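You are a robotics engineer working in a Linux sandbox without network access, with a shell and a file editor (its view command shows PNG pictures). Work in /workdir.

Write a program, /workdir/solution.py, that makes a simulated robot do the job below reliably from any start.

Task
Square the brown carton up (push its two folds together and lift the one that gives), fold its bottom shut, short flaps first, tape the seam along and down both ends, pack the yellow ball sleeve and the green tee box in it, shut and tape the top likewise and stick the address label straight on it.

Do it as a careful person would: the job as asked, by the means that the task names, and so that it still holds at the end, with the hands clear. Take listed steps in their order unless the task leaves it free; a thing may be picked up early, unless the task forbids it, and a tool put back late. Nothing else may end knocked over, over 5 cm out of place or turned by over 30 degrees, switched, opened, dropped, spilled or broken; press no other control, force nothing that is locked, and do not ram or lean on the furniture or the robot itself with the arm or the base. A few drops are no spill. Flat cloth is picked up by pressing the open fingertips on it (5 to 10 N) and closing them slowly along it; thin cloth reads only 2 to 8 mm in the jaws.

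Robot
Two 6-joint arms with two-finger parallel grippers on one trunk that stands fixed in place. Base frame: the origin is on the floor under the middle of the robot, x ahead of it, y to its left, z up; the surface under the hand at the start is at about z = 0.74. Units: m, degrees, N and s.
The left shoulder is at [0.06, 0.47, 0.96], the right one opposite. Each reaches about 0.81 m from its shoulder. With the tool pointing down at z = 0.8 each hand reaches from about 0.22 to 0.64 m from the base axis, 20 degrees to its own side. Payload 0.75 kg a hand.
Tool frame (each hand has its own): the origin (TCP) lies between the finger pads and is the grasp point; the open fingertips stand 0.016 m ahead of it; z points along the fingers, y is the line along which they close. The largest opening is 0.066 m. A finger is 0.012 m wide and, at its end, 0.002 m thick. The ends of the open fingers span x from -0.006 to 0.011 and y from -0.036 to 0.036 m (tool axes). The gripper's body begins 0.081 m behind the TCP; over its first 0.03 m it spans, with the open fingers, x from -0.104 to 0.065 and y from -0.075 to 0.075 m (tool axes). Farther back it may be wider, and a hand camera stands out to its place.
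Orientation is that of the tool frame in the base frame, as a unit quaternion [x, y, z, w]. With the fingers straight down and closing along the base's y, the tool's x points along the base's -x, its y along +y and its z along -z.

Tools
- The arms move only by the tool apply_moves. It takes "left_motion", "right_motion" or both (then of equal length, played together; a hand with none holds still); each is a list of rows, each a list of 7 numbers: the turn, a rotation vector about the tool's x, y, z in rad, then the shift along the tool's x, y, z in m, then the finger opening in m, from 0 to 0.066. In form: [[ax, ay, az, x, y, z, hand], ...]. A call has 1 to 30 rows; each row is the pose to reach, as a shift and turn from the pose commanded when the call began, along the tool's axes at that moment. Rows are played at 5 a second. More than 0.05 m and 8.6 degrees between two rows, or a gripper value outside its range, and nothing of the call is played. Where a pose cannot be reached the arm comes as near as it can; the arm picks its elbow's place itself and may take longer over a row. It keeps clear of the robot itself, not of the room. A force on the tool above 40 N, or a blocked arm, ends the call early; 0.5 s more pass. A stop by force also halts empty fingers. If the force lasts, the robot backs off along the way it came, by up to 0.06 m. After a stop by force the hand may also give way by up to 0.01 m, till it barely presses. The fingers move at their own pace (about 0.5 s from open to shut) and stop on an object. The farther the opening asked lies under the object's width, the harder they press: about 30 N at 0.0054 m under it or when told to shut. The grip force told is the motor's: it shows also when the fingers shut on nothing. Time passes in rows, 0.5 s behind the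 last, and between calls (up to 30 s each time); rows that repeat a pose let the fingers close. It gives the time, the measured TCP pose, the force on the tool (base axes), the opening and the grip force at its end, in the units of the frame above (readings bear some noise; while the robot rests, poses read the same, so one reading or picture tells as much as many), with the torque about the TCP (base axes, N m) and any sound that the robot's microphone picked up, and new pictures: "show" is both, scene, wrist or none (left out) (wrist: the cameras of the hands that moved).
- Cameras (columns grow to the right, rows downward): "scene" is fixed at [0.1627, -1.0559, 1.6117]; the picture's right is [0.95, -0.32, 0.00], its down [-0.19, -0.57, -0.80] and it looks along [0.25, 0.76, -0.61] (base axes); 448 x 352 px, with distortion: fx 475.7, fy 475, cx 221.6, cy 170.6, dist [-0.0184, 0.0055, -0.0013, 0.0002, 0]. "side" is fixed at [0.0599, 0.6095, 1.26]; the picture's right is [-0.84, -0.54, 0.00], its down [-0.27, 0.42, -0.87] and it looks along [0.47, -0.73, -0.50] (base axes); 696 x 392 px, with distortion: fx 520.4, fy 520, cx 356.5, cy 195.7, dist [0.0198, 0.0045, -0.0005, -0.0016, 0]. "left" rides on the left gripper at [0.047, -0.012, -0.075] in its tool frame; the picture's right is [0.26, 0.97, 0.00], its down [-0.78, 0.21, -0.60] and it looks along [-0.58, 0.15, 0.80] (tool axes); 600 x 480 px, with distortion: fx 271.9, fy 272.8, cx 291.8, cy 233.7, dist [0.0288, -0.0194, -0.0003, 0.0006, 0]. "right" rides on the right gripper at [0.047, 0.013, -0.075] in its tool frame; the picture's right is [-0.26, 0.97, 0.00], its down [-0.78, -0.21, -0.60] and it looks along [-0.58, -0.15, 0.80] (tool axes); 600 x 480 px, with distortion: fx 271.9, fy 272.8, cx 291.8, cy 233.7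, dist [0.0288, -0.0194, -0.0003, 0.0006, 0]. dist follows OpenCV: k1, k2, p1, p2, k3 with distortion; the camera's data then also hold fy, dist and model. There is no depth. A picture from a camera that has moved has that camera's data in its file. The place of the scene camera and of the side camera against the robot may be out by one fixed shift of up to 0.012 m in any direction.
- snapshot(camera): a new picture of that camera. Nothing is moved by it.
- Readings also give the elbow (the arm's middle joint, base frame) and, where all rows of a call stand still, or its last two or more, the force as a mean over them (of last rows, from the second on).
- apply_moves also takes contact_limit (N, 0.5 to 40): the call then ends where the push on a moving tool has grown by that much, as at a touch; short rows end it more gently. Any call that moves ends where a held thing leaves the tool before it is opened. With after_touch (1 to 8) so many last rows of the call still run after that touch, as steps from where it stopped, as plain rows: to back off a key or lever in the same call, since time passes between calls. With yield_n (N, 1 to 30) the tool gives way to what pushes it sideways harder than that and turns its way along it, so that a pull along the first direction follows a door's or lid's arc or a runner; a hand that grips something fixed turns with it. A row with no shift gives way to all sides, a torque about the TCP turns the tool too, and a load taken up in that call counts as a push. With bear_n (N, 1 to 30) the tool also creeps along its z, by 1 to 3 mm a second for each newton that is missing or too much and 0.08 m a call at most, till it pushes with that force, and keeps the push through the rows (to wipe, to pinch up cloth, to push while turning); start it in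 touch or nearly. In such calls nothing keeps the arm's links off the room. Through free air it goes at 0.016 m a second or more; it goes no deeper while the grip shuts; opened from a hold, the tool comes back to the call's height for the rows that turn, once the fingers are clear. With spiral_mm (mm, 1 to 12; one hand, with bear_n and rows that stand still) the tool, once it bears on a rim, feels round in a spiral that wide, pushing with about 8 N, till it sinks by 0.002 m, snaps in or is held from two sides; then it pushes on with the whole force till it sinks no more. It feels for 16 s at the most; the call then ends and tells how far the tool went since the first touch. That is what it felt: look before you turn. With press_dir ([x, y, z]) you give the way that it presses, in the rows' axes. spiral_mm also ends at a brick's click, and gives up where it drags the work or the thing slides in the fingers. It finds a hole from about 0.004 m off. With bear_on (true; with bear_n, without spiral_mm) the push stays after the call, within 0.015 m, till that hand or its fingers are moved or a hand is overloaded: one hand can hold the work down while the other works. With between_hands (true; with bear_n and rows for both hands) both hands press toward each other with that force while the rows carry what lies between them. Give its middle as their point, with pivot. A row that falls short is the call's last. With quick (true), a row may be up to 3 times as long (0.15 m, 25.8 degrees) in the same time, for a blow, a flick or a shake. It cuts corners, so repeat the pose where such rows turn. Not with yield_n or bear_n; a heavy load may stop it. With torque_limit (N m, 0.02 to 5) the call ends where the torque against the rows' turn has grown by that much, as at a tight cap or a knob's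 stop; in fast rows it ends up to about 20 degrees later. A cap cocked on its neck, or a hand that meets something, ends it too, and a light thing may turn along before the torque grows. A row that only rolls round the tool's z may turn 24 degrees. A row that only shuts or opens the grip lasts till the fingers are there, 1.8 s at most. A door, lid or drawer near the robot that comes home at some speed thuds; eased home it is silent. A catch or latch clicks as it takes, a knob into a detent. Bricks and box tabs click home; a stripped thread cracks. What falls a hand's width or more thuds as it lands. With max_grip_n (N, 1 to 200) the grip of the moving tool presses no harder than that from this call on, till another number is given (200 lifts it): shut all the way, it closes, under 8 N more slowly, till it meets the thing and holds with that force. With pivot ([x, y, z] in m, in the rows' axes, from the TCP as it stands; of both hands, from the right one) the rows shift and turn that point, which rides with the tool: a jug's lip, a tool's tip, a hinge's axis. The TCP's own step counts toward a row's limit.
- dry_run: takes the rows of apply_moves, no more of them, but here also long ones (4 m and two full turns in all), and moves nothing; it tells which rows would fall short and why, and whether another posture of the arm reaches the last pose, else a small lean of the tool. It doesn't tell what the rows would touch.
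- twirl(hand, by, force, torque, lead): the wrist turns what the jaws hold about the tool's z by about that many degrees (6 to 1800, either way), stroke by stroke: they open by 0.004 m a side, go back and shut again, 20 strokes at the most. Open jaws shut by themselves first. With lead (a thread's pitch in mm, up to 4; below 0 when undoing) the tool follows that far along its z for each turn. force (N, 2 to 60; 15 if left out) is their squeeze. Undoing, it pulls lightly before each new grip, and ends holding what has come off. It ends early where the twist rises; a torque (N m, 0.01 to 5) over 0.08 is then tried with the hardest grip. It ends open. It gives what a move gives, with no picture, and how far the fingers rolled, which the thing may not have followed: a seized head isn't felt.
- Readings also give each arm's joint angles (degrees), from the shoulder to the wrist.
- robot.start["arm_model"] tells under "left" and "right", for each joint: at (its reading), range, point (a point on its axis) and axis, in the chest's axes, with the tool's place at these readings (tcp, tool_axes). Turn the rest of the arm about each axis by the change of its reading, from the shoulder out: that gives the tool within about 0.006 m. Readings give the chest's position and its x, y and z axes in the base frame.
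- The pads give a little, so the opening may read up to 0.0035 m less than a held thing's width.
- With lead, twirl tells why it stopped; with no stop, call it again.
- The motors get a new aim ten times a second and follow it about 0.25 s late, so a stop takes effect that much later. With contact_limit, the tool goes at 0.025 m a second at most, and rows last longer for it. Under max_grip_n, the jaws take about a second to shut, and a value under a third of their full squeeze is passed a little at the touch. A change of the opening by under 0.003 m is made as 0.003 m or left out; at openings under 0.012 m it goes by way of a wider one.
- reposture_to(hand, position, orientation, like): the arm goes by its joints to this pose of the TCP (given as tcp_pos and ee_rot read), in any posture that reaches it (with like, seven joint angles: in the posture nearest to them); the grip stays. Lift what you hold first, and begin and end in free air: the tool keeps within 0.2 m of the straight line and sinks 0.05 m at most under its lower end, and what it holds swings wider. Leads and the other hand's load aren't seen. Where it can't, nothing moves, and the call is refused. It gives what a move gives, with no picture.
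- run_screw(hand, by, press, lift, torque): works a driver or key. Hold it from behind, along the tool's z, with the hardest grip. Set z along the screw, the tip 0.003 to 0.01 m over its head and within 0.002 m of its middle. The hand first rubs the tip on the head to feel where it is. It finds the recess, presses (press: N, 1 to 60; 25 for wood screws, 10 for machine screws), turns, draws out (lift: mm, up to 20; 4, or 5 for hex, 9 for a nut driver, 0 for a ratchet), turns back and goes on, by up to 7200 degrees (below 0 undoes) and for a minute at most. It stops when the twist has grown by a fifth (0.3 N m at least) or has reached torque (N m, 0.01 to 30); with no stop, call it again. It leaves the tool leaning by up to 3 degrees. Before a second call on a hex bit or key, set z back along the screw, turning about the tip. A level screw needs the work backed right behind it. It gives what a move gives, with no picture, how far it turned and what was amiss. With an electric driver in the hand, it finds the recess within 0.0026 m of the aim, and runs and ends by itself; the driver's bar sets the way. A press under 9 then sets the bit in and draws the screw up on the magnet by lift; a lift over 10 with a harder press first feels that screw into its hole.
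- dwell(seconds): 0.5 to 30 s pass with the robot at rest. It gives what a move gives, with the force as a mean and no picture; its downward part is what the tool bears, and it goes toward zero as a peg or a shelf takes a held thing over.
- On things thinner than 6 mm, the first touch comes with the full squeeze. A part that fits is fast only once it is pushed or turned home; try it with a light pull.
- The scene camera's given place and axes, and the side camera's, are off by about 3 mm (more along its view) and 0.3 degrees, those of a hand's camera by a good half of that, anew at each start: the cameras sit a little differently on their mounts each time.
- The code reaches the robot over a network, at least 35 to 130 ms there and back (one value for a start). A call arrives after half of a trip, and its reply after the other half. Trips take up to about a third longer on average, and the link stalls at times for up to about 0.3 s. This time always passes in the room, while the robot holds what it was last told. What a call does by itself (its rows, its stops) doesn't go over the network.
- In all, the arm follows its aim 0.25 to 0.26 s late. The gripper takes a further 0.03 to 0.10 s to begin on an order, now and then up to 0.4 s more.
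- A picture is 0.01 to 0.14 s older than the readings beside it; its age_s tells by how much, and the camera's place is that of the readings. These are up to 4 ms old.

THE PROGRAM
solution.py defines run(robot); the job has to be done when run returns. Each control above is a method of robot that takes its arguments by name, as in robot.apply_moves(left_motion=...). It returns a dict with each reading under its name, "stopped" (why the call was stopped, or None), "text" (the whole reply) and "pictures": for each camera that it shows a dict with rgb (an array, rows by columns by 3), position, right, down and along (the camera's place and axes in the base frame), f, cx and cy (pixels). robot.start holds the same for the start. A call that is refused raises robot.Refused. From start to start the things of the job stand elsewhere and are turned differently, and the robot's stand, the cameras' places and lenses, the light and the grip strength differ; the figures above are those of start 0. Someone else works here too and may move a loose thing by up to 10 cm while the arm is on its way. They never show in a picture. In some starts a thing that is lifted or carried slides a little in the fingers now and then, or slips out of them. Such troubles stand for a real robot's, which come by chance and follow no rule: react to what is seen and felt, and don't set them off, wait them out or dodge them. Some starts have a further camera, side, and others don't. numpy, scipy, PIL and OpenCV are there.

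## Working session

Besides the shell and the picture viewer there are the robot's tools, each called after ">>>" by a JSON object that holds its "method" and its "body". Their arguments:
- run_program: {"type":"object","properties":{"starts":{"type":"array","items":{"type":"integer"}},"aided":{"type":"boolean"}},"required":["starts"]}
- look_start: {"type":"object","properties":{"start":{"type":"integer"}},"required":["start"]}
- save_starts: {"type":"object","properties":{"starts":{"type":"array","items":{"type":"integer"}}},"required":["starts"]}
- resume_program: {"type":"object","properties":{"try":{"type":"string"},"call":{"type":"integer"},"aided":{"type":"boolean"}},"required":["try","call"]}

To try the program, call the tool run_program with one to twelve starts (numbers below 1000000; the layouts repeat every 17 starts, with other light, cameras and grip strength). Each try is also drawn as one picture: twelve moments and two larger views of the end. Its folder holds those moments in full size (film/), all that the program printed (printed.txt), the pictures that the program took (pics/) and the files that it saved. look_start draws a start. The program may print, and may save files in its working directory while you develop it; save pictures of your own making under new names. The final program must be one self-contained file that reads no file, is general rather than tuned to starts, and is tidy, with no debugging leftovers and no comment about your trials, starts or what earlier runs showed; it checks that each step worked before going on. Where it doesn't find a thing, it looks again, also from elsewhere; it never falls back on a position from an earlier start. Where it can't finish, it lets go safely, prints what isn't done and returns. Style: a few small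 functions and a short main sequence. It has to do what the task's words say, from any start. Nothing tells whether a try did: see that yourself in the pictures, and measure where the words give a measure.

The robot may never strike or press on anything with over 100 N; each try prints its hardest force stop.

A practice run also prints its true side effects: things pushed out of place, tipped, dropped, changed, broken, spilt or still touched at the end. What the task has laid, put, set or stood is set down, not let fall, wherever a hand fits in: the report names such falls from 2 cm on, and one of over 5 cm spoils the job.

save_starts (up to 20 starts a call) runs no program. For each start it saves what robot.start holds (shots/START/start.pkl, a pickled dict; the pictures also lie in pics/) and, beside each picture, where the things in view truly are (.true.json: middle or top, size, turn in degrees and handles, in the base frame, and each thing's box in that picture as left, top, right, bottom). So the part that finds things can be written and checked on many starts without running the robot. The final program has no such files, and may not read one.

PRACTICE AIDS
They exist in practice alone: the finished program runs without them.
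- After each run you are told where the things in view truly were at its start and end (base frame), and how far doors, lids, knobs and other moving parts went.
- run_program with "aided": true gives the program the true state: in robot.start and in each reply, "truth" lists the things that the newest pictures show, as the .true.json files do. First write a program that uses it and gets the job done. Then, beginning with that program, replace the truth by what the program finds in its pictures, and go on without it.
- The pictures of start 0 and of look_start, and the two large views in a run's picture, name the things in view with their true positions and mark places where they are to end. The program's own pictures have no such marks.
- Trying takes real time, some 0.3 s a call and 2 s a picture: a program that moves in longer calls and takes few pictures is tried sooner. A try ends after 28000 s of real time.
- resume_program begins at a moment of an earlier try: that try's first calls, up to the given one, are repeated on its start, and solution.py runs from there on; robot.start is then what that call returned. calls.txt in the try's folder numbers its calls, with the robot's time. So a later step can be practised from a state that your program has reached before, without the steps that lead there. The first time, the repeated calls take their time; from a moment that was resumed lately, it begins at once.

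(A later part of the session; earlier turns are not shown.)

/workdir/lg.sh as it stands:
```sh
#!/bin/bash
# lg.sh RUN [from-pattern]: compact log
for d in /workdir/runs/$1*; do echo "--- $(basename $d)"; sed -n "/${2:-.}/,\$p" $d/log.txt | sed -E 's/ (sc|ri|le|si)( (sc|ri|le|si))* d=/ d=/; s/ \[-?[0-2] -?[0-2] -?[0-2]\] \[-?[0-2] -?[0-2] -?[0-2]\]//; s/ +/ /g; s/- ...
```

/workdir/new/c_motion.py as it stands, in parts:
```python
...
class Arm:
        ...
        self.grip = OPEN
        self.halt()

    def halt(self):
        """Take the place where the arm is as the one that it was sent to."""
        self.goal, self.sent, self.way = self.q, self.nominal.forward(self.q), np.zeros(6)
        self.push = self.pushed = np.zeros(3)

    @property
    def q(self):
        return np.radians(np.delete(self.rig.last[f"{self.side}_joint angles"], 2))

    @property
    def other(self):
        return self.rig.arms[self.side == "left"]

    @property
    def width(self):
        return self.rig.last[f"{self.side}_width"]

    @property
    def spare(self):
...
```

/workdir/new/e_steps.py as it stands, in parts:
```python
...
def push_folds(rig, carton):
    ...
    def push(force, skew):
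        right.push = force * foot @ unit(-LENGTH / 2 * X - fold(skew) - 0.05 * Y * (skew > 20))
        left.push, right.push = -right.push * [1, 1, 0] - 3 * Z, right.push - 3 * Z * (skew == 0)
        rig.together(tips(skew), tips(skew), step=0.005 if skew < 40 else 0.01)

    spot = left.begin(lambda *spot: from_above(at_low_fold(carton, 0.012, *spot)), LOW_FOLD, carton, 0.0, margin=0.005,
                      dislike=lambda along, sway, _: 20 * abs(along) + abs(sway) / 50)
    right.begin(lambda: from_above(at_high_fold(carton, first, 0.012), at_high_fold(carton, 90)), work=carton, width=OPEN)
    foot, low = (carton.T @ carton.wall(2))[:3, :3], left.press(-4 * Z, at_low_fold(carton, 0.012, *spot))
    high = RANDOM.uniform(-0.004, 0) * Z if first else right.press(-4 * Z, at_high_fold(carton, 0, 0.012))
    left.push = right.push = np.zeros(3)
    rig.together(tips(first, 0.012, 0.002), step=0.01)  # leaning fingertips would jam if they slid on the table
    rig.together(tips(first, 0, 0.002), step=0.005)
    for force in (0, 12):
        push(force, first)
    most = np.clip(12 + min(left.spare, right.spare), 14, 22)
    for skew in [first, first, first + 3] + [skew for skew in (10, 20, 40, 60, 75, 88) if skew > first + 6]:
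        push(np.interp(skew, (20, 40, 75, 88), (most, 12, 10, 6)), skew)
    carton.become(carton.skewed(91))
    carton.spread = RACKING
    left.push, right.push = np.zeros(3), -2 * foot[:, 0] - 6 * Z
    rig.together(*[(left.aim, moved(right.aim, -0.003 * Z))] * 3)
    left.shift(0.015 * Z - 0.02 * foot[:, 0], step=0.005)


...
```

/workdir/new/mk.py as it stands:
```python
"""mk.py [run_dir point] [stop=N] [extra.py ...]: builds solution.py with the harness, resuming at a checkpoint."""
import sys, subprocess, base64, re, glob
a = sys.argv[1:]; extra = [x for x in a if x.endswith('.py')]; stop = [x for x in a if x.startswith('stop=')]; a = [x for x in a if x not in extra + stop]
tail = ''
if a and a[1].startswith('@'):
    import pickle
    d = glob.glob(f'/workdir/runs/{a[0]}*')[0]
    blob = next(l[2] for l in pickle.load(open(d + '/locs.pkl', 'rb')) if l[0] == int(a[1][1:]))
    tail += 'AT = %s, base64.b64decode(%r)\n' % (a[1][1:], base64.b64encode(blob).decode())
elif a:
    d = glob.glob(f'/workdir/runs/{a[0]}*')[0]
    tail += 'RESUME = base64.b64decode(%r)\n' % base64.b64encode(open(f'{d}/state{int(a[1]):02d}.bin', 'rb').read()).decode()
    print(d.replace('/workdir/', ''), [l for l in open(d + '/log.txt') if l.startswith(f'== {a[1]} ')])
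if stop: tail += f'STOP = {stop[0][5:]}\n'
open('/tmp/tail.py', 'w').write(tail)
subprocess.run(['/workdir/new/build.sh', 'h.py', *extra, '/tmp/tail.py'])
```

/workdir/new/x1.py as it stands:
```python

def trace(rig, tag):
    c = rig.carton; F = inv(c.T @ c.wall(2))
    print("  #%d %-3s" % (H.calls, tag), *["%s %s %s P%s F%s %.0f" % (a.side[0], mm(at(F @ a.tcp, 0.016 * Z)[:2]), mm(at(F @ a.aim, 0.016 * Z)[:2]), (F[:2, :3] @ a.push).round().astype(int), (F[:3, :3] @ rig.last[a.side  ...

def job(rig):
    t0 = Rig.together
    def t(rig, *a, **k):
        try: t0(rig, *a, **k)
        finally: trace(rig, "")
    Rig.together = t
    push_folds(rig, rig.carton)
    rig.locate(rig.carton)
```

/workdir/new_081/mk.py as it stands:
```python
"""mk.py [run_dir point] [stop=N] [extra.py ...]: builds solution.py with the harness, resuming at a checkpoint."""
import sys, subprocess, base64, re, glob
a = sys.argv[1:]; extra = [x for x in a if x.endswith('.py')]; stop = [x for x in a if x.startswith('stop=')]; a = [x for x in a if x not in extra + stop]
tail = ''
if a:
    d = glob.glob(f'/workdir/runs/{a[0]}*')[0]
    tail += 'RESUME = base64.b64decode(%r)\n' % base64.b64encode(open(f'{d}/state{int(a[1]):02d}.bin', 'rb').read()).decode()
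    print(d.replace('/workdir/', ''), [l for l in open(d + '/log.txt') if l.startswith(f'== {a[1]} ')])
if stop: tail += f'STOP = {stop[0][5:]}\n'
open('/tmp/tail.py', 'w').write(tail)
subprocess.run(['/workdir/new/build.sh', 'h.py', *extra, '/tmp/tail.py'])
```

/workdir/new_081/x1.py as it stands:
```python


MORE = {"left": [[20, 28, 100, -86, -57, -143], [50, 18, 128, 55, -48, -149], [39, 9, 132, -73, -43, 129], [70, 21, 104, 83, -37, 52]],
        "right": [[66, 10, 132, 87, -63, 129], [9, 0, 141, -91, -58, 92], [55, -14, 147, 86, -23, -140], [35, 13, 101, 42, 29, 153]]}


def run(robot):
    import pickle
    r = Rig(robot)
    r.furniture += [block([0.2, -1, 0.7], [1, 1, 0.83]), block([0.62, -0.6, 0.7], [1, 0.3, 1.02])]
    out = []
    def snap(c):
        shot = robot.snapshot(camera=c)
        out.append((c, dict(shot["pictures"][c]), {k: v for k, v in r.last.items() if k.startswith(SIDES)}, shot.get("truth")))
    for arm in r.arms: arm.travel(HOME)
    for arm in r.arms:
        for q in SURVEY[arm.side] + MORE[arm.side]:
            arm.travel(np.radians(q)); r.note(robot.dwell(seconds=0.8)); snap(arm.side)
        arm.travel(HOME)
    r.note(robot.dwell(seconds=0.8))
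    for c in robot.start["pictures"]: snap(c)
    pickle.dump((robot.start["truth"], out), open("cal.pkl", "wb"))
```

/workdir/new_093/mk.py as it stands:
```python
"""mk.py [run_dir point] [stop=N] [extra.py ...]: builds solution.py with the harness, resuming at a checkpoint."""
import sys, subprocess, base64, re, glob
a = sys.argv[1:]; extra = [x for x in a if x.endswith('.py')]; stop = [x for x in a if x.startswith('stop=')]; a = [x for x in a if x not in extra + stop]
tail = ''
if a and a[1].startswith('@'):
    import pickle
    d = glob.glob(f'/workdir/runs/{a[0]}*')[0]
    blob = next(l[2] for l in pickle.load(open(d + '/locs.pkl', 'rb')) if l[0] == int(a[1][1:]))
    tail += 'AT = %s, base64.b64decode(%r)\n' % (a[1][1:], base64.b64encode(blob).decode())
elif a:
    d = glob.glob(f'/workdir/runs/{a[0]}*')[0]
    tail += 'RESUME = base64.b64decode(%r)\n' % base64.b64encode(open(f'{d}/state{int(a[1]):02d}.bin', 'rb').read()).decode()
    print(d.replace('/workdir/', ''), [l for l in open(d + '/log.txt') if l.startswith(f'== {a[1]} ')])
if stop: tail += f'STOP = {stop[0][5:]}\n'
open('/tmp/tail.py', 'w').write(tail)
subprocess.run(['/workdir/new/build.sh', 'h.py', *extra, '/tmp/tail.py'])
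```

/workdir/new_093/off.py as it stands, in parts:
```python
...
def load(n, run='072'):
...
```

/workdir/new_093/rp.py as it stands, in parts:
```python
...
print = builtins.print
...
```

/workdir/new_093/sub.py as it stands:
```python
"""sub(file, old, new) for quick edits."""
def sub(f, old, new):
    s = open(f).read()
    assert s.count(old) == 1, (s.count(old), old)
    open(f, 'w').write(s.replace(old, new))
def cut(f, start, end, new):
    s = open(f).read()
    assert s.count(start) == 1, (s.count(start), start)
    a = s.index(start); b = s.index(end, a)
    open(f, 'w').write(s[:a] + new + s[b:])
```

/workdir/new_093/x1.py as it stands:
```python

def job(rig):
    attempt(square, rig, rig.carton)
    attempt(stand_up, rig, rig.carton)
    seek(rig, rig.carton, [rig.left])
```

```bash
cd /workdir; cat runs/095_start48/log.txt | cut -c1-220
```

```text
  #213 see job/push_folds carton 0.97 sc ri le si d=2 [-1 -1 -1] [1 0 1] [401 -95] 81 sk 2  err [2 -4 -0] -0 w2
  l job/push_folds cost 0.05 [0, 0, 1] [ 31  39  94  57  50 -21]
  #220 see job/push_folds carton 0.97 sc ri le si d=0 [0 -0 0] [-0 0 0] [401 -95] 81 sk 2  err [2 -4 -0] -0 w2
  r job/push_folds cost 0.12 [] [  10   16  134 -110  -39   50]
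  #222 press l job/push_folds [0 0 0] [-7.  7.  9.]
  #223 press r job/push_folds [0 0 1] [-8. -4. 16.]
  #224     l [-118 -2] [-118 -1] P[0 0] F[-1 -3  1] 3 r [273 3] [272 4] P[0 0] F[ 1 -3  0] 3
  #225     l [-105 0] [-106 -1] P[0 0] F[-2  2  3] 4 r [260 5] [260 4] P[0 0] F[0 2 3] 3
  #226     l [-105 -1] [-106 -3] P[ 0 -3] F[-3  6  6] 9 r [260 2] [260 2] P[ 0 -3] F[3 8 4] 9
  #227     l [-102 -1] [-106 -3] P[12 -3] F[-13   8   1] 15 r [260 2] [260 2] P[-12  -3] F[11  6  3] 13
  #228     l [-102 -1] [-106 -3] P[22 -3] F[-20   8   2] 22 r [260 1] [260 2] P[-22  -3] F[21  9  1] 22
  #229     l [-102 -1] [-106 -3] P[22 -3] F[-22   8   3] 23 r [259 2] [260 2] P[-22  -3] F[21 10  1] 23
  #230     l [-102 -1] [-106 -3] P[22 -3] F[-21   7   2] 23 r [259 8] [260 9] P[-22   0] F[19 -3 -2] 20
  #231     l [-102 -1] [-106 -3] P[22 -3] F[-18   6   0] 20 r [257 27] [258 28] P[-22  -2] F[15 -2 -1] 15
  #232     l [-101 -1] [-106 -3] P[22 -3] F[-19   6   1] 20 r [249 54] [251 53] P[-22  -3] F[17  1  0] 17
  #233     l [-101 -2] [-106 -3] P[11 -3] F[-9  6  0] 11 r [222 98] [225 98] P[-11  -5] F[7 1 0] 7
  #234     l [-101 -3] [-106 -3] P[ 9 -3] F[-6  1  0] 7 r [181 132] [185 132] P[-9 -6] F[3 1 0] 3
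  #235     l [-100 -3] [-106 -3] P[ 8 -3] F[-5  3  1] 6 r [144 147] [149 147] P[-8 -6] F[5 6 3] 9
  #236     l [-100 -3] [-106 -3] P[ 4 -3] F[-5  8  2] 9 r [112 151] [115 152] P[-4 -4] F[5 2 3] 7
  #237     l [-100 -3] [-106 -3] P[0 0] F[0 2 2] 3 r [110 150] [115 149] P[-2 -6] F[1 7 0] 7
  #243 see job carton 0.97 sc ri le si d=8 [0 1 -1] [0 -0 0] [413 -25] 82 sk 91  err [1 -3 -0] 1 w91
```

```bash
cd /workdir/new; python3 mk.py 093_start43 @218 x1.py
```

```text
(no output)
```

>>> {"method": "resume_program", "body": {"try": "runs/093_start43", "call": 218, "aided": true}}

```text
start 43: the program ran to its end; ended at 328 s after 37 calls; force stops 0; side effects: mail carton right is still touched; picture: runs/096_start43/film.png
truly, at the start (base frame, m): brown carton middle [0.431, -0.163, 0.742], turned -44.0 degrees; yellow ball sleeve middle [0.385, 0.072, 0.763], turned 43.0 degrees; brown carton inside top [0.4, -0.196, 0.818], turned -44.0 degrees; green tee box middle [0.45, 0.198, 0.755], turned -152.0 degrees; address label middle [0.536, 0.065, 0.815], turned -113.0 degrees; brown carton left bottom flap middle [0.35, -0.204, 0.748], turned to 0.0 degrees (shut 90.0, open 0.0); brown carton front bottom flap middle [0.369, -0.228, 0.742], turned to 0.0 degrees (shut 90.0, open 0.0); brown carton left wall middle [0.409, -0.143, 0.748], turned to 2.0 degrees (shut 90.0, open 0.0); brown carton back bottom flap middle [0.478, -0.331, 0.751], turned to 0.0 degrees (shut 90.0, open 0.0); brown carton left top flap middle [0.467, -0.081, 0.748], turned to 0.0 degrees (shut 90.0, open 0.0); label feeder middle [0.568, 0.051, 0.777], turned -113.0 degrees; brown carton back wall middle [0.539, -0.267, 0.751], turned to 178.0 degrees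 (shut 90.0, open 0.0); brown carton front top flap middle [0.492, -0.099, 0.742], turned to 0.0 degrees (shut 90.0, open 0.0); brown carton right bottom flap middle [0.503, -0.349, 0.744], turned to -0.0 degrees (shut 90.0, open 0.0); brown carton right wall middle [0.561, -0.288, 0.744], turned to 2.0 degrees (shut 90.0, open 0.0); brown carton back top flap middle [0.6, -0.202, 0.751], turned to 0.0 degrees (shut 90.0, open 0.0)
truly, at the end (base frame, m): brown carton middle [0.375, -0.033, 0.742], turned -70.0 degrees; yellow ball sleeve middle [0.517, 0.308, 0.763], turned 180.0 degrees; green tee box middle [0.485, 0.399, 0.755], turned -180.0 degrees; address label middle [0.536, 0.065, 0.815], turned -113.0 degrees; brown carton left wall middle [0.338, 0.068, 0.819], turned to 90.4 degrees (shut 90.0, open 0.0); brown carton right wall middle [0.412, -0.133, 0.819], turned to 90.4 degrees (shut 90.0, open 0.0); brown carton left bottom flap middle [0.259, 0.039, 0.819], turned to 0.0 degrees (shut 90.0, open 0.0); brown carton left top flap middle [0.418, 0.097, 0.819], turned to 0.0 degrees (shut 90.0, open 0.0); brown carton back wall middle [0.375, -0.032, 0.895], turned to 89.6 degrees (shut 90.0, open 0.0); brown carton right bottom flap middle [0.332, -0.162, 0.819], turned to -0.1 degrees (shut 90.0, open 0.0); brown carton right top flap middle [0.492, -0.104, 0.819], turned to -0.0 degrees (shut 90.0, open 0.0); brown carton back bottom flap middle [0.292, -0.063, 0.895], turned to 0.5 degrees (shut 90.0, open 0.0); brown carton back top flap middle [0.458, -0.001, 0.895], turned to 0.0 degrees (shut 90.0, open 0.0); brown carton front bottom flap middle [0.292, -0.064, 0.742], turned to 0.1 degrees (shut 90.0, open 0.0); brown carton front top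 flap middle [0.459, -0.002, 0.742], turned to 0.1 degrees (shut 90.0, open 0.0); label feeder middle [0.568, 0.051, 0.777], turned -113.0 degrees
truly, parts that move: brown carton left bottom flap turns from 90 (shut) to 0 (open) degrees: 0 at the start, 0 to 0 on the way, 0 at the end; brown carton front bottom flap turns from 90 (shut) to 0 (open) degrees: 0 at the start, 0 to 0.1 on the way, 0.1 at the end; brown carton left wall turns from 90 (shut) to 0 (open) degrees: 2 at the start, 2 to 90.6 on the way, 90.4 at the end; brown carton back bottom flap turns from 90 (shut) to 0 (open) degrees: 0 at the start, 0 to 0.5 on the way, 0.5 at the end; brown carton left top flap turns from 90 (shut) to 0 (open) degrees: 0 at the start, 0 to 0 on the way, 0 at the end; brown carton back wall turns from 90 (shut) to 0 (open) degrees: 178 at the start, 89.4 to 178 on the way, 89.6 at the end; brown carton front top flap turns from 90 (shut) to 0 (open) degrees: 0 at the start, 0 to 0.1 on the way, 0.1 at the end; brown carton right bottom flap turns from 90 (shut) to 0 (open) degrees: -0 at the start, -0.1 to -0 on the way, -0.1 at the end
```

```bash
cd /workdir; cat runs/096_start43/log.txt | cut -c1-220 | tail -16; ./lg.sh 093_start44 '== 1[2-9] ' | tail -42
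```

```text
  #235 press r job/push_folds [0 0 0] [-6. -3.  8.]
  #236     l [-119 -3] [-118 -2] P[0 0] F[ 0 -2  0] 2 r [271 2] [272 3] P[0 0] F[ 0 -2  1] 3
  #237     l [-106 -2] [-106 -2] P[0 0] F[-2  2  1] 3 r [262 3] [260 3] P[0 0] F[ 1 -4 -6] 7
  #238     l [-106 -3] [-106 -4] P[ 0 -3] F[-5  6  1] 8 r [261 2] [260 1] P[ 0 -3] F[0 1 0] 1
  #239     l [-104 -3] [-106 -4] P[12 -3] F[-10   2   1] 10 r [256 2] [260 1] P[-12  -3] F[8 4 3] 10
  #240     l [-104 -4] [-106 -4] P[22 -3] F[-20   3  -1] 21 r [256 2] [260 1] P[-22  -3] F[18  5  3] 19
  #241     l [-104 -3] [-106 -4] P[22 -3] F[-19   4   0] 20 r [256 2] [260 1] P[-22  -3] F[18  3  2] 18
  #242     l [-103 -3] [-106 -4] P[22 -3] F[-17   3   1] 17 r [256 9] [260 9] P[-22   0] F[17 -3 -4] 18
  #243     l [-104 -4] [-106 -4] P[22 -3] F[-18   3   0] 18 r [253 29] [258 27] P[-22  -2] F[17 -2 -4] 17
  #244     l [-104 -4] [-106 -4] P[22 -3] F[-17   4   1] 18 r [245 55] [251 53] P[-22  -3] F[17  2 -4] 17
  #245     l [-103 -3] [-106 -4] P[11 -3] F[-8  2  0] 8 r [218 99] [225 98] P[-11  -5] F[ 7  1 -4] 9
  #246     l [-103 -4] [-106 -4] P[ 9 -3] F[-9  5  0] 10 r [176 132] [185 131] P[-9 -6] F[ 4  1 -1] 4
  #247     l [-103 -4] [-106 -4] P[ 8 -3] F[-5  2 -1] 5 r [135 147] [149 146] P[-8 -6] F[ 1 -1 -2] 2
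  #248     l [-103 -4] [-106 -4] P[ 4 -3] F[-4  4  1] 6 r [108 152] [115 151] P[-4 -4] F[2 0 2] 3
  #249     l [-103 -3] [-106 -4] P[0 0] F[1 4 0] 4 r [107 150] [115 148] P[-2 -6] F[0 8 0] 8
  #255 see job carton 0.98 sc ri le si d=7 [-0 -0 -0] [-1 0 0] [377 -32] 110 sk 90  err [2 0 -0] 0 w90
 #657 press l hold_shut/press_flaps [0 0 2] [0. -1. 11.]
== 14 tape_strip tape gun #658 t=808 cpu=130
 #663 see tape_strip/take_gun tape gun 0.92 d=7 [630 -545] -4 err [3 1 0] 0 tilt 0
 r tape_strip/take_gun cost 0.57 [26] [-10 28 76 -1 76 -9]
 #667 grasp r tape_strip/take_gun w=21.6 f=28
 #669 press l tape/tape_strip [0 0 0] [-1. -1. 10.]
 r tape_strip/roll_up cost 0.17 [] [ 52 -9 100 -46 62 -118]
 #677 see tape_strip/roll_up 0.72 0.12 0.19 0.18 0.7 0.85 0.72 0.84 0.88 0.69 0.57 0.18 0.92 d=8 [413 -41] 89 sk 91 err [3 3 0] 0 w90 b 90 94 90 90 err [6 0 0] dir 1 1 grip [-62 -18 -1] [ 0.
 #686 see tape_strip/roll_along 0.68 0.04 0.1 0.18 0.77 0.84 0.68 0.82 0.83 0.55 0.12 0.24 0.9 d=1 [413 -40] 89 sk 91 err [4 3 0] 0 w90 b 90 94 90 90 err [4 2 0] dir 1 -1 grip [-64 -16 -2] [
 #688 press r tape_strip/roll_along [0 0 1] [1. 1. 3.]
 #690 move/play heard: snap
 #694 see tape_strip/roll_along 0.84 0.94 d=0 [413 -40] 89 sk 91 err [4 4 0] 0 w90 b 90 94 90 90 err [4 1 1] dir 1 0 grip [-65 -16 -1] [ 0.65 0.04 0.76]
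 #696 travel/repose heard: thud
 #696 STOP put_down/travel stopped (right hand): the held thing left the tool; the commanded pose is now the measured one
 r tape_strip/put_down cost 0.13 [] [-11 22 99 4 34 -13]
Beginning a step anew, as the right arm was stopped on its way.
 #703 see tape tape gun 0.42 0.95 d=319 [666 -402] 89 
 why: 0 of 4 options have postures
 r tape_strip/take_gun cost inf None False
Beginning a step anew, as the right hand has no room for its work.
 #712 see tape tape gun 0.92 d=0 [666 -402] 89 
 why: 0 of 4 options have postures
 r tape_strip/take_gun cost inf None False
Beginning a step anew, as the right hand has no room for its work.
 #720 see tape tape gun 0.93 d=0 [666 -402] 89 
 why: 0 of 4 options have postures
 r tape_strip/take_gun cost inf None False
Beginning a step anew, as the right hand has no room for its work.
 #728 see tape tape gun 0.93 d=1 [666 -402] 89 
 why: 0 of 4 options have postures
 r tape_strip/take_gun cost inf None False
Beginning a step anew, as the right hand has no room for its work.
 #736 see tape tape gun 0.93 d=0 [666 -402] 89 
 why: 0 of 4 options have postures
 r tape_strip/take_gun cost inf None False
Beginning a step anew, as the right hand has no room for its work.
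 #744 see tape tape gun 0.93 d=0 [666 -402] 89 
 why: 0 of 4 options have postures
 r tape_strip/take_gun cost inf None False
FAILED #745 <run_path>.Failed: the right hand has no room for its work

end w90 b 90 94 90 90
```

```bash
cd /workdir/new; cat > ed.py <<'EOF'
from sub import *
sub('c_motion.py', '''    @property
    def spare(self):
        """How much harder the hand can push without coming near the force that stops the robot."""
        return 31 - np.linalg.norm(self.rig.last[f"{self.side}_wrist_force"])

''', '')
sub('e_steps.py', '''    for force in (0, 12):
        push(force, first)
    most = np.clip(12 + min(left.spare, right.spare), 14, 22)
    for skew in [first, first, first + 3] + [skew for skew in (10, 20, 40, 60, 75, 88) if skew > first + 6]:
        push(np.interp(skew, (20, 40, 75, 88), (most, 12, 10, 6)), skew)
''', '''    push(0, first)
    for skew in [first, first, first + 3] + [skew for skew in (10, 20, 40, 60, 75, 88) if skew > first + 6]:
        push(np.interp(skew, (20, 40, 75, 88), (22, 12, 10, 6)), skew)
''')
EOF
python3 ed.py; sed -n 1,260p d_things.py
```

```text
# ---------------------------------------------------------------- the things of the job

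BROWN = Colour((0.21, 0.3, -0.55), (0.11, 0.16, 0.8), (1, 1, 0))
YELLOW = Colour((0.02, 1.1, -0.35), (0.15, 0.55, 1), (0, 0.5, 0))
GREEN = Colour((-0.53, 0.26, -0.85), (0.35, 0.28, 1.2), (-1, 0, 0))
RUST = Colour((0.7, 0.4, -0.8), (0.55, 0.8, 1), (0.5, 0.2, 0))
RED = Colour((1.1, 0.15, -0.9), (0.5, 0.4, 1), (1, 0, 0))
SLATE = Colour((-0.06, -0.11, -1.0), (0.1, 0.12, 0.7), (0, 0, -0.5))
WHITE = Colour((0, -0.02, 0.2), (0.08, 0.1, 0.5), (-0.5, -0.5, 0.4))
LENGTH, WIDTH, HEIGHT, FLAP, CARD = 0.21, 0.15, 0.101, 0.0755, 0.003
TOP = HEIGHT / 2 + CARD
LABEL = np.array([0.095, 0.06, 0.0004])
ROLLER, ROLLER_RADIUS = np.array([0.1415, -0.0505, 0]), 0.012

# How far a thing may be from where it is thought to be: three shifts, three turns, a carton's skew and four folds.
SLIDING = np.r_[0.02, 0.02, 0, 0, 0, 0.2, np.zeros(5)]
RACKING = SLIDING + np.r_[np.zeros(6), 8, np.zeros(4)]
FLAPPING = RACKING + np.r_[np.zeros(7), [6] * 4]
HELD = np.r_[[0.005] * 3, [0.06] * 3, np.zeros(5)]


class Thing:
    """Something made of boxes, told by the colour of all but the `dull` ones and by `marks`, each a colour and boxes.

    No outline shows against its `vague` boxes. Unless it is held, it rests at the height `floor`."""

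    def __init__(self, name, colour, boxes, dull=(), marks=(), vague=(), mass=0.0):
        self.name, self.colour, self.bright, self.dull, self.marks = name, colour, list(boxes), list(dull), marks
        self.T, self.floor, self.spread, self.vague, self.mass = np.eye(4), TABLE, SLIDING, vague, mass

    def parts(self):
        return self.bright + self.dull

    def boxes(self):
        return carried(self.T, self.parts())

    def looks(self):
        return carried(self.T, self.bright)

    def patches(self):
        return [(self.colour, self.looks()), *[(colour, carried(self.T, boxes)) for colour, boxes in self.marks]]

    def grounded(self):
        if self.floor:
            self.T = moved(self.T, (self.floor - corners(self.boxes())[:, 2].min()) * Z)
        return self

    def placed(self, T, **changes):
        """A copy of it at another pose."""
        other = copy.copy(self)
        vars(other).update(changes, T=T)
        return other.grounded()

    def become(self, other):
        vars(self).update(vars(other))

    def guises(self):
        """Copies of it in the other states in which a mishap may leave it."""
        return []

    def varied(self, x, **changes):
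        return self.placed(swung(moved(self.T, x[:3]), turned(x[3:6])), **changes)


def standing(x, y):
    return pose([x, y, TABLE], axes(Z, x=Y))


class Carton(Thing):
    """Its frame has x along the seam and z toward the upper flaps. Sides 0 and 1 are its ends (+x, -x), 2 and 3 its
    long sides (+y, -y). `skew` is the angle between its walls; a flap's fold is 0 when open and 90 when shut."""

    def __init__(self):
        super().__init__("carton", BROWN, [])
        self.T, self.skew, self.upper, self.lower = pose(R=axes(-X, x=Y)), 2.0, np.zeros(4), np.zeros(4)

    def wall(self, side):
        """A frame at the middle of a wall's inner face, with x along it and y inward."""
        across = heading(self.skew)
        middle = (LENGTH * X, -LENGTH * X, WIDTH * across, -WIDTH * across)[side] / 2
        return pose(middle, rot(Z, (self.skew, self.skew + 180, 180, 0)[side]))

    def crease(self, side, fold=0.0, up=1):
        """A flap's frame, with x along its crease, z toward its end and y to its inner side."""
        return self.wall(side) @ pose(up * (HEIGHT / 2 - 0.004 * (side < 2)) * Z, rot(Y, 90 - 90 * up) @ rot(X, -fold))

    def flap(self, side, fold=None):
        """An upper flap's frame in the room."""
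        return self.T @ self.crease(side, self.upper[side] if fold is None else fold)

    def parts(self, but=None):
        out = []
        for side, half in enumerate((WIDTH / 2, WIDTH / 2, LENGTH / 2, LENGTH / 2)):
            flap = [block([0.004 * (side < 2) - half, -CARD, 0], [half - 0.004 * (side < 2), 0, FLAP])]
            out += carried(self.wall(side), [block([-half, -CARD, -HEIGHT / 2], [half, 0, HEIGHT / 2])])
            out += carried(self.crease(side, self.lower[side], -1), flap)
            out += carried(self.crease(side, self.upper[side]), flap * (side != but))
        return out

    def looks(self):
        return self.boxes()

    def varied(self, x):
        return super().varied(x, skew=self.skew + x[6], upper=self.upper + x[7:])

    def guises(self):
        if self.lower.any() or self.upper.max() > 12:
            return []
        lying = [self.placed(pose(self.T[:3, 3], axes(-X, x=Y)), skew=skew, upper=np.zeros(4)) for skew in (2.0, 45.0, 80.0)]
        return lying + [self.placed(standing(*self.T[:2, 3]), skew=skew) for skew in (80.0, 100.0)]

    def skewed(self, skew):
        """A copy with another skew, with side 2 where it is."""
        return self.placed(self.T @ pose(WIDTH / 2 * (heading(self.skew) - heading(skew))), skew=skew)


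class Cuboid(Thing):
    def __init__(self, name, colour, *size):
        super().__init__(name, colour, [(np.eye(4), np.array(size) / 2)])

    def guises(self):
        return [self.placed(self.T, bright=[(T, half[[0, 2, 1]]) for T, half in self.bright])]


def tape_gun():
    """Its frame has x from the handle to the head; it lies with z up."""
    roll = [(pose([0.036, 0.008, -0.001], rot(Z, a)), np.array([0.0505, 0.0135, 0.0235])) for a in range(0, 180, 30)]
    handle, head = block([-0.1515, -0.0275, -0.014], [-0.027, -0.0075, 0.013]), block([0.06, -0.063, -0.029], [0.154, -0.02, 0.029])
    tape, plate = (pose([0.11, 0, 0], rot(Z, -48)), np.array([0.057, 0.002, 0.025])), block([-0.04, -0.03, -0.029], [0, 0.01, -0.025])
    return Thing("tape gun", RUST, [handle, *roll], [head], [(RED, [handle])], [head, tape, plate], mass=0.45)


def label_feeder():
    """Its frame is that of the label on it, with x from the label's free end to its far end."""
    body, back = (block([x, -0.059, -0.075], [0.095, 0.059, -0.001]) for x in (-0.013, 0.05))
    sides = [block([-0.013, k * 0.033, -0.04], [0.05, k * 0.059, -0.001]) for k in (1, -1)]
    return Thing("label feeder", WHITE, [(np.eye(4), LABEL / 2)], [body], [(SLATE, [back]), (SLATE, sides)])


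def refine(views, things, others, slack):
    """The views, shifted by about `slack` at most, and the things, varied, so that they fit; and the share that does."""
    def scene(x):
        changes, shifts = np.split(x, [len(SLIDING) * len(things)])
        return ([view.posed(moved(view.T, shift)) for view, shift in zip(views, shifts.reshape(-1, 3))],
                [thing.varied(change) for thing, change in zip(things, np.split(changes, len(things)))])

    spread = np.concatenate([thing.spread if thing.floor else HELD for thing in things] + [np.full(3 * len(views), slack)])
    x, share = fit(scene, np.zeros(len(spread)), spread, others)
    return *scene(x), share


def swivelled(views, thing, tcp, others):
    """About the pose in which a held thing is seen, as it may have swivelled between the pads."""
    def share(T):
        return refine(views, [thing.placed(T)], others, 0.003)[2]

    poses = [tcp @ pose(R=rot(Y, a)) @ inv(tcp) @ thing.T for a in range(-30, 31, 6)]
    return thing.T if share(thing.T) > 0.8 else max(poses, key=share)


def sight(views, things, others, reach, slack=0.003, guises=()):
    """Fit the things to the views; gives the shifted views. If need be, the first thing is searched for within `reach`,
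    also in other guises."""
    shifted, seen, share = refine(views, things, others, slack)
    for guess in [things[0], *guises, things[0], things[0]]:
        if share > (0.92 if guises else 0.8):
            break
        change = search([view.without(others if reach[0] > 0.2 else []) for view in views], guess.patches(), guess.T[:3, 3], reach)
        second = refine(views, [guess.placed(change @ guess.T), *things[1:]], others, slack)
        if second[2] > share + (0.05 if guess is things[0] else 0.1):
            shifted, seen, share = second
        elif min(share, second[2]) > 0.7 and not guises:
            break
    if share < 0.55:
        raise Failed(f"the {things[0].name} is not to be seen")
    for thing, better in zip(things, seen):
        thing.become(better)
    return shifted


# ---------------------------------------------------------------- looking round

SURVEY = {"left": [[0, 4, 77, 20, 105, 7], [10, 12, 112, 86, 57, 0], [60, -16, 146, 36, -27, 126], [70, 15, 69, -20, 62, 86],
                   [56, 48, 37, -30, 56, -64], [70, 31, 48, -25, 76, -122], [58, 12, 84, -21, 68, -93],
                   [20, 28, 100, -86, -57, -143], [50, 18, 128, 55, -48, -149], [39, 9, 132, -73, -43, 129],
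                   [70, 21, 104, 83, -37, 52]],
          "right": [[-9, -13, 98, -13, 77, -114], [-11, 2, 95, 37, 72, -60], [68, -35, 139, -57, 59, -25],
                    [90, 16, 87, -64, 95, -88], [53, 46, 42, -51, 88, -56], [71, 20, 72, -34, 69, -149],
                    [48, -12, 109, -22, 63, -133], [66, 10, 132, 87, -63, 129], [9, 0, 141, -91, -58, 92],
                    [55, -14, 147, 86, -23, -140], [35, 13, 101, 42, 29, 153]]}
MID_TABLE = np.array([0.55, -0.1, TABLE])
UNSEEN = [block([0.2, -1, 0.7], [1, 1, 0.83]), block([0.62, -0.6, 0.7], [1, 0.3, 1.02])]


def grid(xs, ys, z=TABLE):
    return np.array([[x, y, z] for x in xs for y in ys])


def survey(rig):
    """Views from all round, each with the joint readings at which it was taken."""
    def shot(camera):
        rig.note(rig.robot.dwell(seconds=0.5))
        return rig.shoot(rig.view(camera)), camera.arm and camera.arm.q

    shots = []
    for arm in rig.arms:
        arm.travel(HOME)
    for arm in rig.arms:
        for q in SURVEY[arm.side]:
            arm.travel(np.radians(q + RANDOM.uniform(-2, 2, 6)))
            shots.append(shot(arm.camera))
        arm.travel(HOME)
    return shots + [shot(camera) for camera in rig.cameras]


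class Calibration:
    """Finds the arms' and the cameras' errors from the shots of a survey."""

    def __init__(self, rig, shots):
        self.rig, self.shots, self.matches = rig, shots, Matches([view for view, _ in shots])
        arm = [0.045] * 6 + [0.003] * 3 + [0.006, 0.006, 0] + [0.002] * 2
        mounts = [np.array([3, 3, 5, 5, 5, 5]) * (0.0006 if camera.arm else 0.001) for camera in rig.cameras]
        self.spread = np.concatenate([arm, arm, [0.007] * 3, *mounts])
        self.x = np.zeros(len(self.spread))

    def chains(self, x):
        return {arm: Chain(arm.side, error) for arm, error in zip(self.rig.arms, (x[:14], x[14:28]))}

    def mounts(self, x):
        return {camera: moved(camera.mount @ pose(error[:3], turned(error[3:])), x[28:31] * (not camera.arm))
                for camera, error in zip(self.rig.cameras, x[31:len(self.x)].reshape(-1, 6))}

    def views(self, x):
        chains, mounts = self.chains(x), self.mounts(x)
        return [view.posed((chains[view.camera.arm].forward(q) if view.camera.arm else np.eye(4)) @ mounts[view.camera])
                for view, q in self.shots]

    def roughly(self):
        """Make the views agree on their features."""
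        for scale in (40, 28, 20, 14, 10, 7, 5, 3, 2, 1.5, 1, 1):
            self.x = solve(lambda x: self.matches.misses(self.views(x)), self.x, self.spread, scale)
        if len(self.matches.places(self.views(self.x))) < 300:
            raise Failed("the pictures have too little in common to calibrate the arms")
        return self.views(self.x)

    def finely(self, things):
        """Make them agree also on the outlines of things that lie on the table, and hand the result to the rig."""
        def scene(x):
            slid = zip(things, np.split(x[len(self.x):], len(things)))
            return self.views(x), [thing.varied(shift) for thing, shift in slid]

        spread = np.r_[self.spread, np.tile(SLIDING, len(things))]
        x, _ = fit(scene, np.r_[self.x, np.zeros(len(spread) - len(self.x))], spread, [], (6, 4, 3), self.matches.misses)
        views, chains, mounts = self.views(x), self.chains(x), self.mounts(x)
        for arm in chains:
            arm.chain = arm.calibrated = chains[arm]
        for camera in mounts:
            camera.mount = mounts[camera]
```

```bash
cd /workdir; ls runs/093_start44/pics | tail -12
```

```text
777_right.json
777_right.png
778_side.json
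778_side.png
780_scene.json
780_scene.png
781_right.json
781_right.png
782_left.json
782_left.png
783_side.json
783_side.png
```

View /workdir/runs/093_start44/pics/781_right.png

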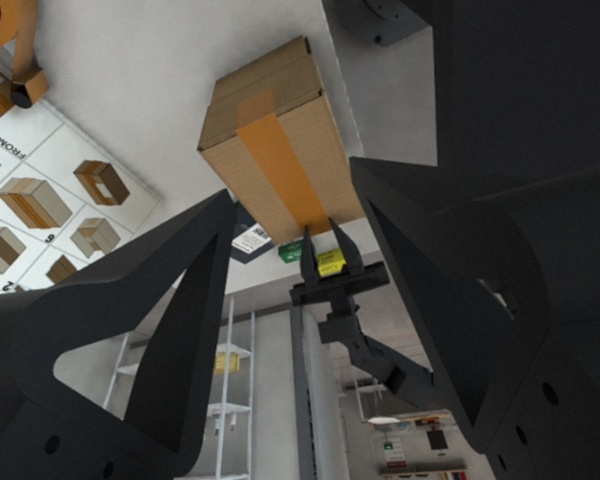

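```bash
cd /workdir; ls runs/093_start44/pics | awk -F_ '$1>=655 && $1<=745' | grep png | tr '\n' ' '; ls runs/093_start44/film; sed -n 690,704p runs/093_start44/calls.txt | cut -c1-200
```

```text
655_side.png 659_scene.png 660_right.png 661_left.png 662_side.png 676_scene.png 677_right.png 678_left.png 679_side.png 683_scene.png 684_right.png 685_left.png 686_side.png 696_right.png 697_side.png 709_scene.png 710_left.png 711_side.png 717_scene.png 718_right.png 719_left.png 720_side.png 726_scene.png 727_left.png 728_side.png 735_scene.png 736_right.png 737_side.png 744_scene.png 745_right.png 00_0s.png
01_70s.png
02_235s.png
03_334s.png
04_470s.png
05_621s.png
06_709s.png
07_775s.png
08_828s.png
09_866s.png
10_897s.png
11_906s.png
690 854.3 s apply_moves
691 855.4 s dwell
692 855.5 s snapshot
693 855.5 s snapshot
694 855.6 s snapshot
695 858.6 s reposture_to
696 861.0 s reposture_to
697 861.9 s apply_moves
698 863.3 s apply_moves
699 865.3 s reposture_to
700 866.4 s dwell
701 866.4 s snapshot
702 866.5 s snapshot
703 866.5 s snapshot
704 868.7 s reposture_to
```

```bash
cd /workdir; ls runs/093_start44 | grep -v state; grep -h "grasp r tape_strip" runs/0[89]*/log.txt -r /dev/null | awk '{print $NF}' | sort | uniq -c; grep -H "grasp r tape_strip" runs/086_start22/log.txt; grep -H -B3 "held thing left" runs/0[6789]*/log.txt | grep -i "STOP" | grep -v pinch_short | grep -v Beginning | cut -c1-150
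```

```text
calls.txt
film
film.png
locs.pkl
log.txt
pics
printed.txt
solution.py
      3 f=12
      1 f=20
      5 f=21
      4 f=22
      5 f=24
      3 f=25
      2 f=28
      4 f=30
      2 f=32
      7 f=33
      3 f=34
      1 f=9
runs/086_start22/log.txt:  #480 grasp r tape_strip/take_gun w=21.8 f=22
runs/086_start22/log.txt:  #545 grasp r tape_strip/take_gun w=21.8 f=21
runs/079_start16/log.txt:  #630 STOP tape_strip/take_gun stopped in row 11 (right hand): the held thing left the tool; the commanded pose is now the m
runs/079_start16/log.txt:  #724 STOP tape_strip/take_gun stopped in row 7 (right hand): the held thing left the tool; the commanded pose is now the me
runs/079_start16/log.txt:FAILED #724 <run_path>.Failed: a move ended early (stopped in row 7 (right hand): the held thing left the tool; the commanded
runs/079_start9/log.txt:  #119 STOP put_down/travel stopped (left hand): the held thing left the tool; the commanded pose is now the measured one
runs/080_start16/log.txt:  #630 STOP tape_strip/take_gun stopped in row 11 (right hand): the held thing left the tool; the commanded pose is now the m
runs/080_start16/log.txt:   lost 200 a move ended early (stopped in row 11 (right hand): the held thing left the tool; the commanded pose is now the m
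runs/080_start16/log.txt:  #707 STOP tape_strip/take_gun stopped in row 7 (right hand): the held thing left the tool; the commanded pose is now the me
runs/080_start16/log.txt:   lost 200 a move ended early (stopped in row 7 (right hand): the held thing left the tool; the commanded pose is now the me
runs/080_start16/log.txt:  #756 STOP tape_strip/take_gun stopped in row 11 (right hand): the held thing left the tool; the commanded pose is now the m
runs/080_start16/log.txt:   lost 15 a move ended early (stopped in row 11 (right hand): the held thing left the tool; the commanded pose is now the me
runs/086_start22/log.txt:  #550 STOP roll_up/travel stopped (right hand): the held thing left the tool; the commanded pose is now the measured one
runs/086_start25/log.txt:  #694 STOP pack/pick stopped in row 5 (left hand): the held thing left the tool; the commanded pose is now the measured one
runs/086_start25/log.txt:  #752 STOP pack/travel stopped (left hand): the held thing left the tool; the commanded pose is now the measured one
runs/093_start44/log.txt:  #696 STOP put_down/travel stopped (right hand): the held thing left the tool; the commanded pose is now the measured one
```

```bash
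cd /workdir/new; cat rp.py; cat > t1.py <<'EOF'
from rp import *
import pickle
locs = pickle.load(open('/workdir/runs/093_start44/locs.pkl','rb'))
for l in locs:
    if 660 < l[0] < 715: print(l[0], l[4]['time'], l[4]['right_joint angles'], l[4]['right_width'], l[4]['right_grip_force'])
EOF
python3 t1.py
```

```text
"""Replay helpers: loc(run, call) gives the rig before that locate and its views."""
import glob, pickle, os, json, builtins
os.makedirs('/tmp/rp', exist_ok=True); os.chdir('/tmp/rp')
for f in sorted(glob.glob('/workdir/new/[a-f]_*.py')) + ['/workdir/new/h.py']: exec(compile(open(f).read(), f, 'exec'))
print = builtins.print
def rundir(run): return glob.glob(f'/workdir/runs/{run}*')[0]
def pic_of(d, call):
    """The picture that call number `call` returned."""
    calls = [l.split() for l in open(d + '/calls.txt')]; snaps = [int(c[0]) for c in calls if c[-1] == 'snapshot']
    fs = sorted([f for f in glob.glob(d + '/pics/*.png') if '/000_' not in f], key=lambda f: int(os.path.basename(f).split('_')[0]))
    return fs[snaps.index(call) - len(snaps)]
def loc(run, call):
    d = rundir(run); c, snaps, blob, truth, last = next(l for l in pickle.load(open(d + '/locs.pkl', 'rb')) if l[0] == call)
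    objs, (things, k) = restore(blob); rig = objs['rig']; rig.note(last); H.truth, H.calls, H.rig = truth, c, rig
    return rig, [shot(rig, pic_of(d, s)) for s in snaps if s <= call], things, k
def shot(rig, f):
    cam = next(c for c in rig.cameras if f.endswith('_' + c.name + '.png'))
    if cam.arm:
        j = json.load(open(f[:-3] + 'json')); T = pose(j['position'], axes(j['along'], x=j['right'])) @ inv(cam.mount)
        q = min(cam.arm.nominal.solutions(T), key=lambda q: np.abs(q - cam.arm.q).sum(), default=cam.arm.q)
        if np.abs(q - cam.arm.q).max() > 0.1: rig.last = dict(rig.last, **{cam.name + '_joint angles': np.insert(np.degrees(q), 2, 0)})
    return rig.view(cam).develop({'rgb': cv2.imread(f)[..., ::-1].copy()})
def draw(views, things, others=(), out='/workdir/v/a.png', scale=1.0, cols=2):
    ims = []
    for v in views:
        im = v.rgb.copy(); im[v.free == 0] //= 2
        for t in things:
            hiding = list(others) + [b for o in things if o is not t for b in o.boxes()]
            owner, local, px, out_ = outline(v, t, hiding)
            if len(owner):
                found, clear = seek_edges(v, t.colour, px, out_, 3); good = clear & (np.abs(((found - px) * out_).sum(1)) < 2.5)
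                for p, g in zip(px, good): cv2.circle(im, tuple(np.int32(p)), 1, (0, 255, 0) if g else (255, 0, 255), -1)
        im = cv2.resize(im, None, fx=scale, fy=scale); pad = np.zeros((int(480 * scale), int(700 * scale), 3), np.uint8); pad[:im.shape[0], :im.shape[1]] = im; ims.append(pad)
    ims += [0 * ims[0]] * (-len(ims) % cols)
    cv2.imwrite(out, np.vstack([np.hstack(ims[k:k + cols]) for k in range(0, len(ims), cols)])[..., ::-1])
663 811.8 [-10.6, 28.3, 0.0, 76.0, -0.8, 76.0, -8.7] 0.0448 0.0
677 828.2 [52.0, -9.3, 0.0, 99.7, -46.5, 61.8, -117.8] 0.0216 28.1
686 841.1 [56.8, 1.0, 0.0, 85.0, -44.3, 71.9, -122.6] 0.0218 27.9
694 855.4 [55.6, -0.7, 0.0, 81.0, -35.1, 56.9, -108.8] 0.0218 27.7
703 866.4 [-13.1, 22.5, 0.0, 63.0, 14.5, 95.7, -95.0] 0.035 0.1
712 875.0 [-15.0, 24.1, 0.0, 60.4, 14.0, 92.0, -77.4] 0.045 0.1
```

```bash
cd /workdir; grep -H "take_gun cost" runs/093*/log.txt runs/09[012]*/log.txt | awk '{print $1, $5, $6}' | sort | uniq | head -30; cat new/mock.py
```

```text
runs/093_start36/log.txt: -0.20 [34]
runs/093_start36/log.txt: -0.22 [34]
runs/093_start44/log.txt: -0.55 [26]
runs/093_start44/log.txt: -0.57 [26]
runs/093_start44/log.txt: inf None
runs/093_start45/log.txt: -0.64 [34]
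runs/093_start45/log.txt: -0.65 [34]
runs/093_start45/log.txt: -0.67 [34]
runs/093_start45/log.txt: -0.68 [34]
runs/093_start46/log.txt: -0.66 [34]
runs/093_start46/log.txt: -0.67 [34]
runs/093_start46/log.txt: -0.69 [34]
runs/093_start46/log.txt: -0.70 [34]
"""mock.py [-v] layouts...: kinematics-only run of the code base."""
import sys, os, pickle, glob, time, subprocess
V = '-v' in sys.argv; args = [a for a in sys.argv[1:] if a != '-v']
if len(args) > 1:
    from concurrent.futures import ThreadPoolExecutor
    for o in ThreadPoolExecutor(2).map(lambda a: subprocess.run([sys.executable, __file__, a] + ['-v'] * V, capture_output=True, text=True, env=dict(os.environ, OMP_NUM_THREADS='1', OPENBLAS_NUM_THREADS='1')), args): print(o.stdout + o.stderr[-800:], end='', flush=True)
    sys.exit()
n = int(args[0]); os.makedirs(f'/tmp/mock{n}', exist_ok=True); os.chdir(f'/tmp/mock{n}')
for f in sorted(glob.glob('/workdir/new/[a-f]_*.py')) + ['/workdir/new/h.py']: exec(compile(open(f).read(), f, 'exec'))
MOCK, VERBOSE = True, V
st = pickle.load(open(f'/workdir/shots/{n}/start.pkl', 'rb'))
class R:
    class Refused(Exception): pass
    def __init__(s): s.start = st; s.s = dict(st, stopped=None, text=''); s.q = {h: np.radians(np.delete(st[h + '_joint angles'], 2)) for h in SIDES}
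    def out(s, dt):
        s.s = dict(s.s, time=s.s['time'] + dt, **{h + '_joint angles': np.insert(np.degrees(q), 2, 0) for h, q in s.q.items()}); return s.s
    def apply_moves(s, **k):
        for h in SIDES:
            if h + '_motion' in k:
                c = Chain(h); T = c.forward(s.q[h]); rows = k[h + '_motion']
                s.q[h] = c.follow(s.q[h], [T @ pose(w[3:6], turned(w[:3])) for w in rows])[-1]; s.s[h + '_width'] = rows[-1][6] or (0.006 if k.get('max_grip_n') == 10 else getattr(s, 'w', 0))
        return s.out(0.5 + len(rows) / 5)
    def reposture_to(s, hand, position, orientation, like): s.q[hand] = np.radians(np.delete(like, 2)); return s.out(2)
    def dwell(s, seconds): return s.out(seconds)
robot = R()
Chain.lag = lambda *a: 0
Rig.locate = lambda *a, **k: 0.0
Rig.redder = lambda *a: float(sys._getframe(2).f_code.co_name != "flip")
_grasp0 = Arm.grasp
def _mg(arm, T, force, least, most):
    robot.w = max((least + most) / 2, 0); _grasp0(arm, T, force, least, most); robot.w = 0
Arm.grasp = _mg
def look_round(rig):
    Ts, (rig.near_edge, rig.left_end), rig.furniture = pickle.load(open('/workdir/new/layouts.pkl', 'rb'))[n]
    things = [Carton(), Cuboid("ball sleeve", YELLOW, 0.135, 0.046, 0.046), Cuboid("tee box", GREEN, 0.095, 0.05, 0.03), label_feeder(), tape_gun()]
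    rig.carton, rig.sleeve, rig.tees, rig.feeder, rig.gun = rig.things = [t.placed(T) for t, T in zip(things, Ts)]
    for a in rig.arms: a.repose(HOME)
run(robot)
builtins.print(f'--- layout {n}\n' + ''.join(l for l in open('log.txt') if V or not l.startswith(('==', '   ', 'edges')) or l.startswith(('    ', '   why'))), end='')
```

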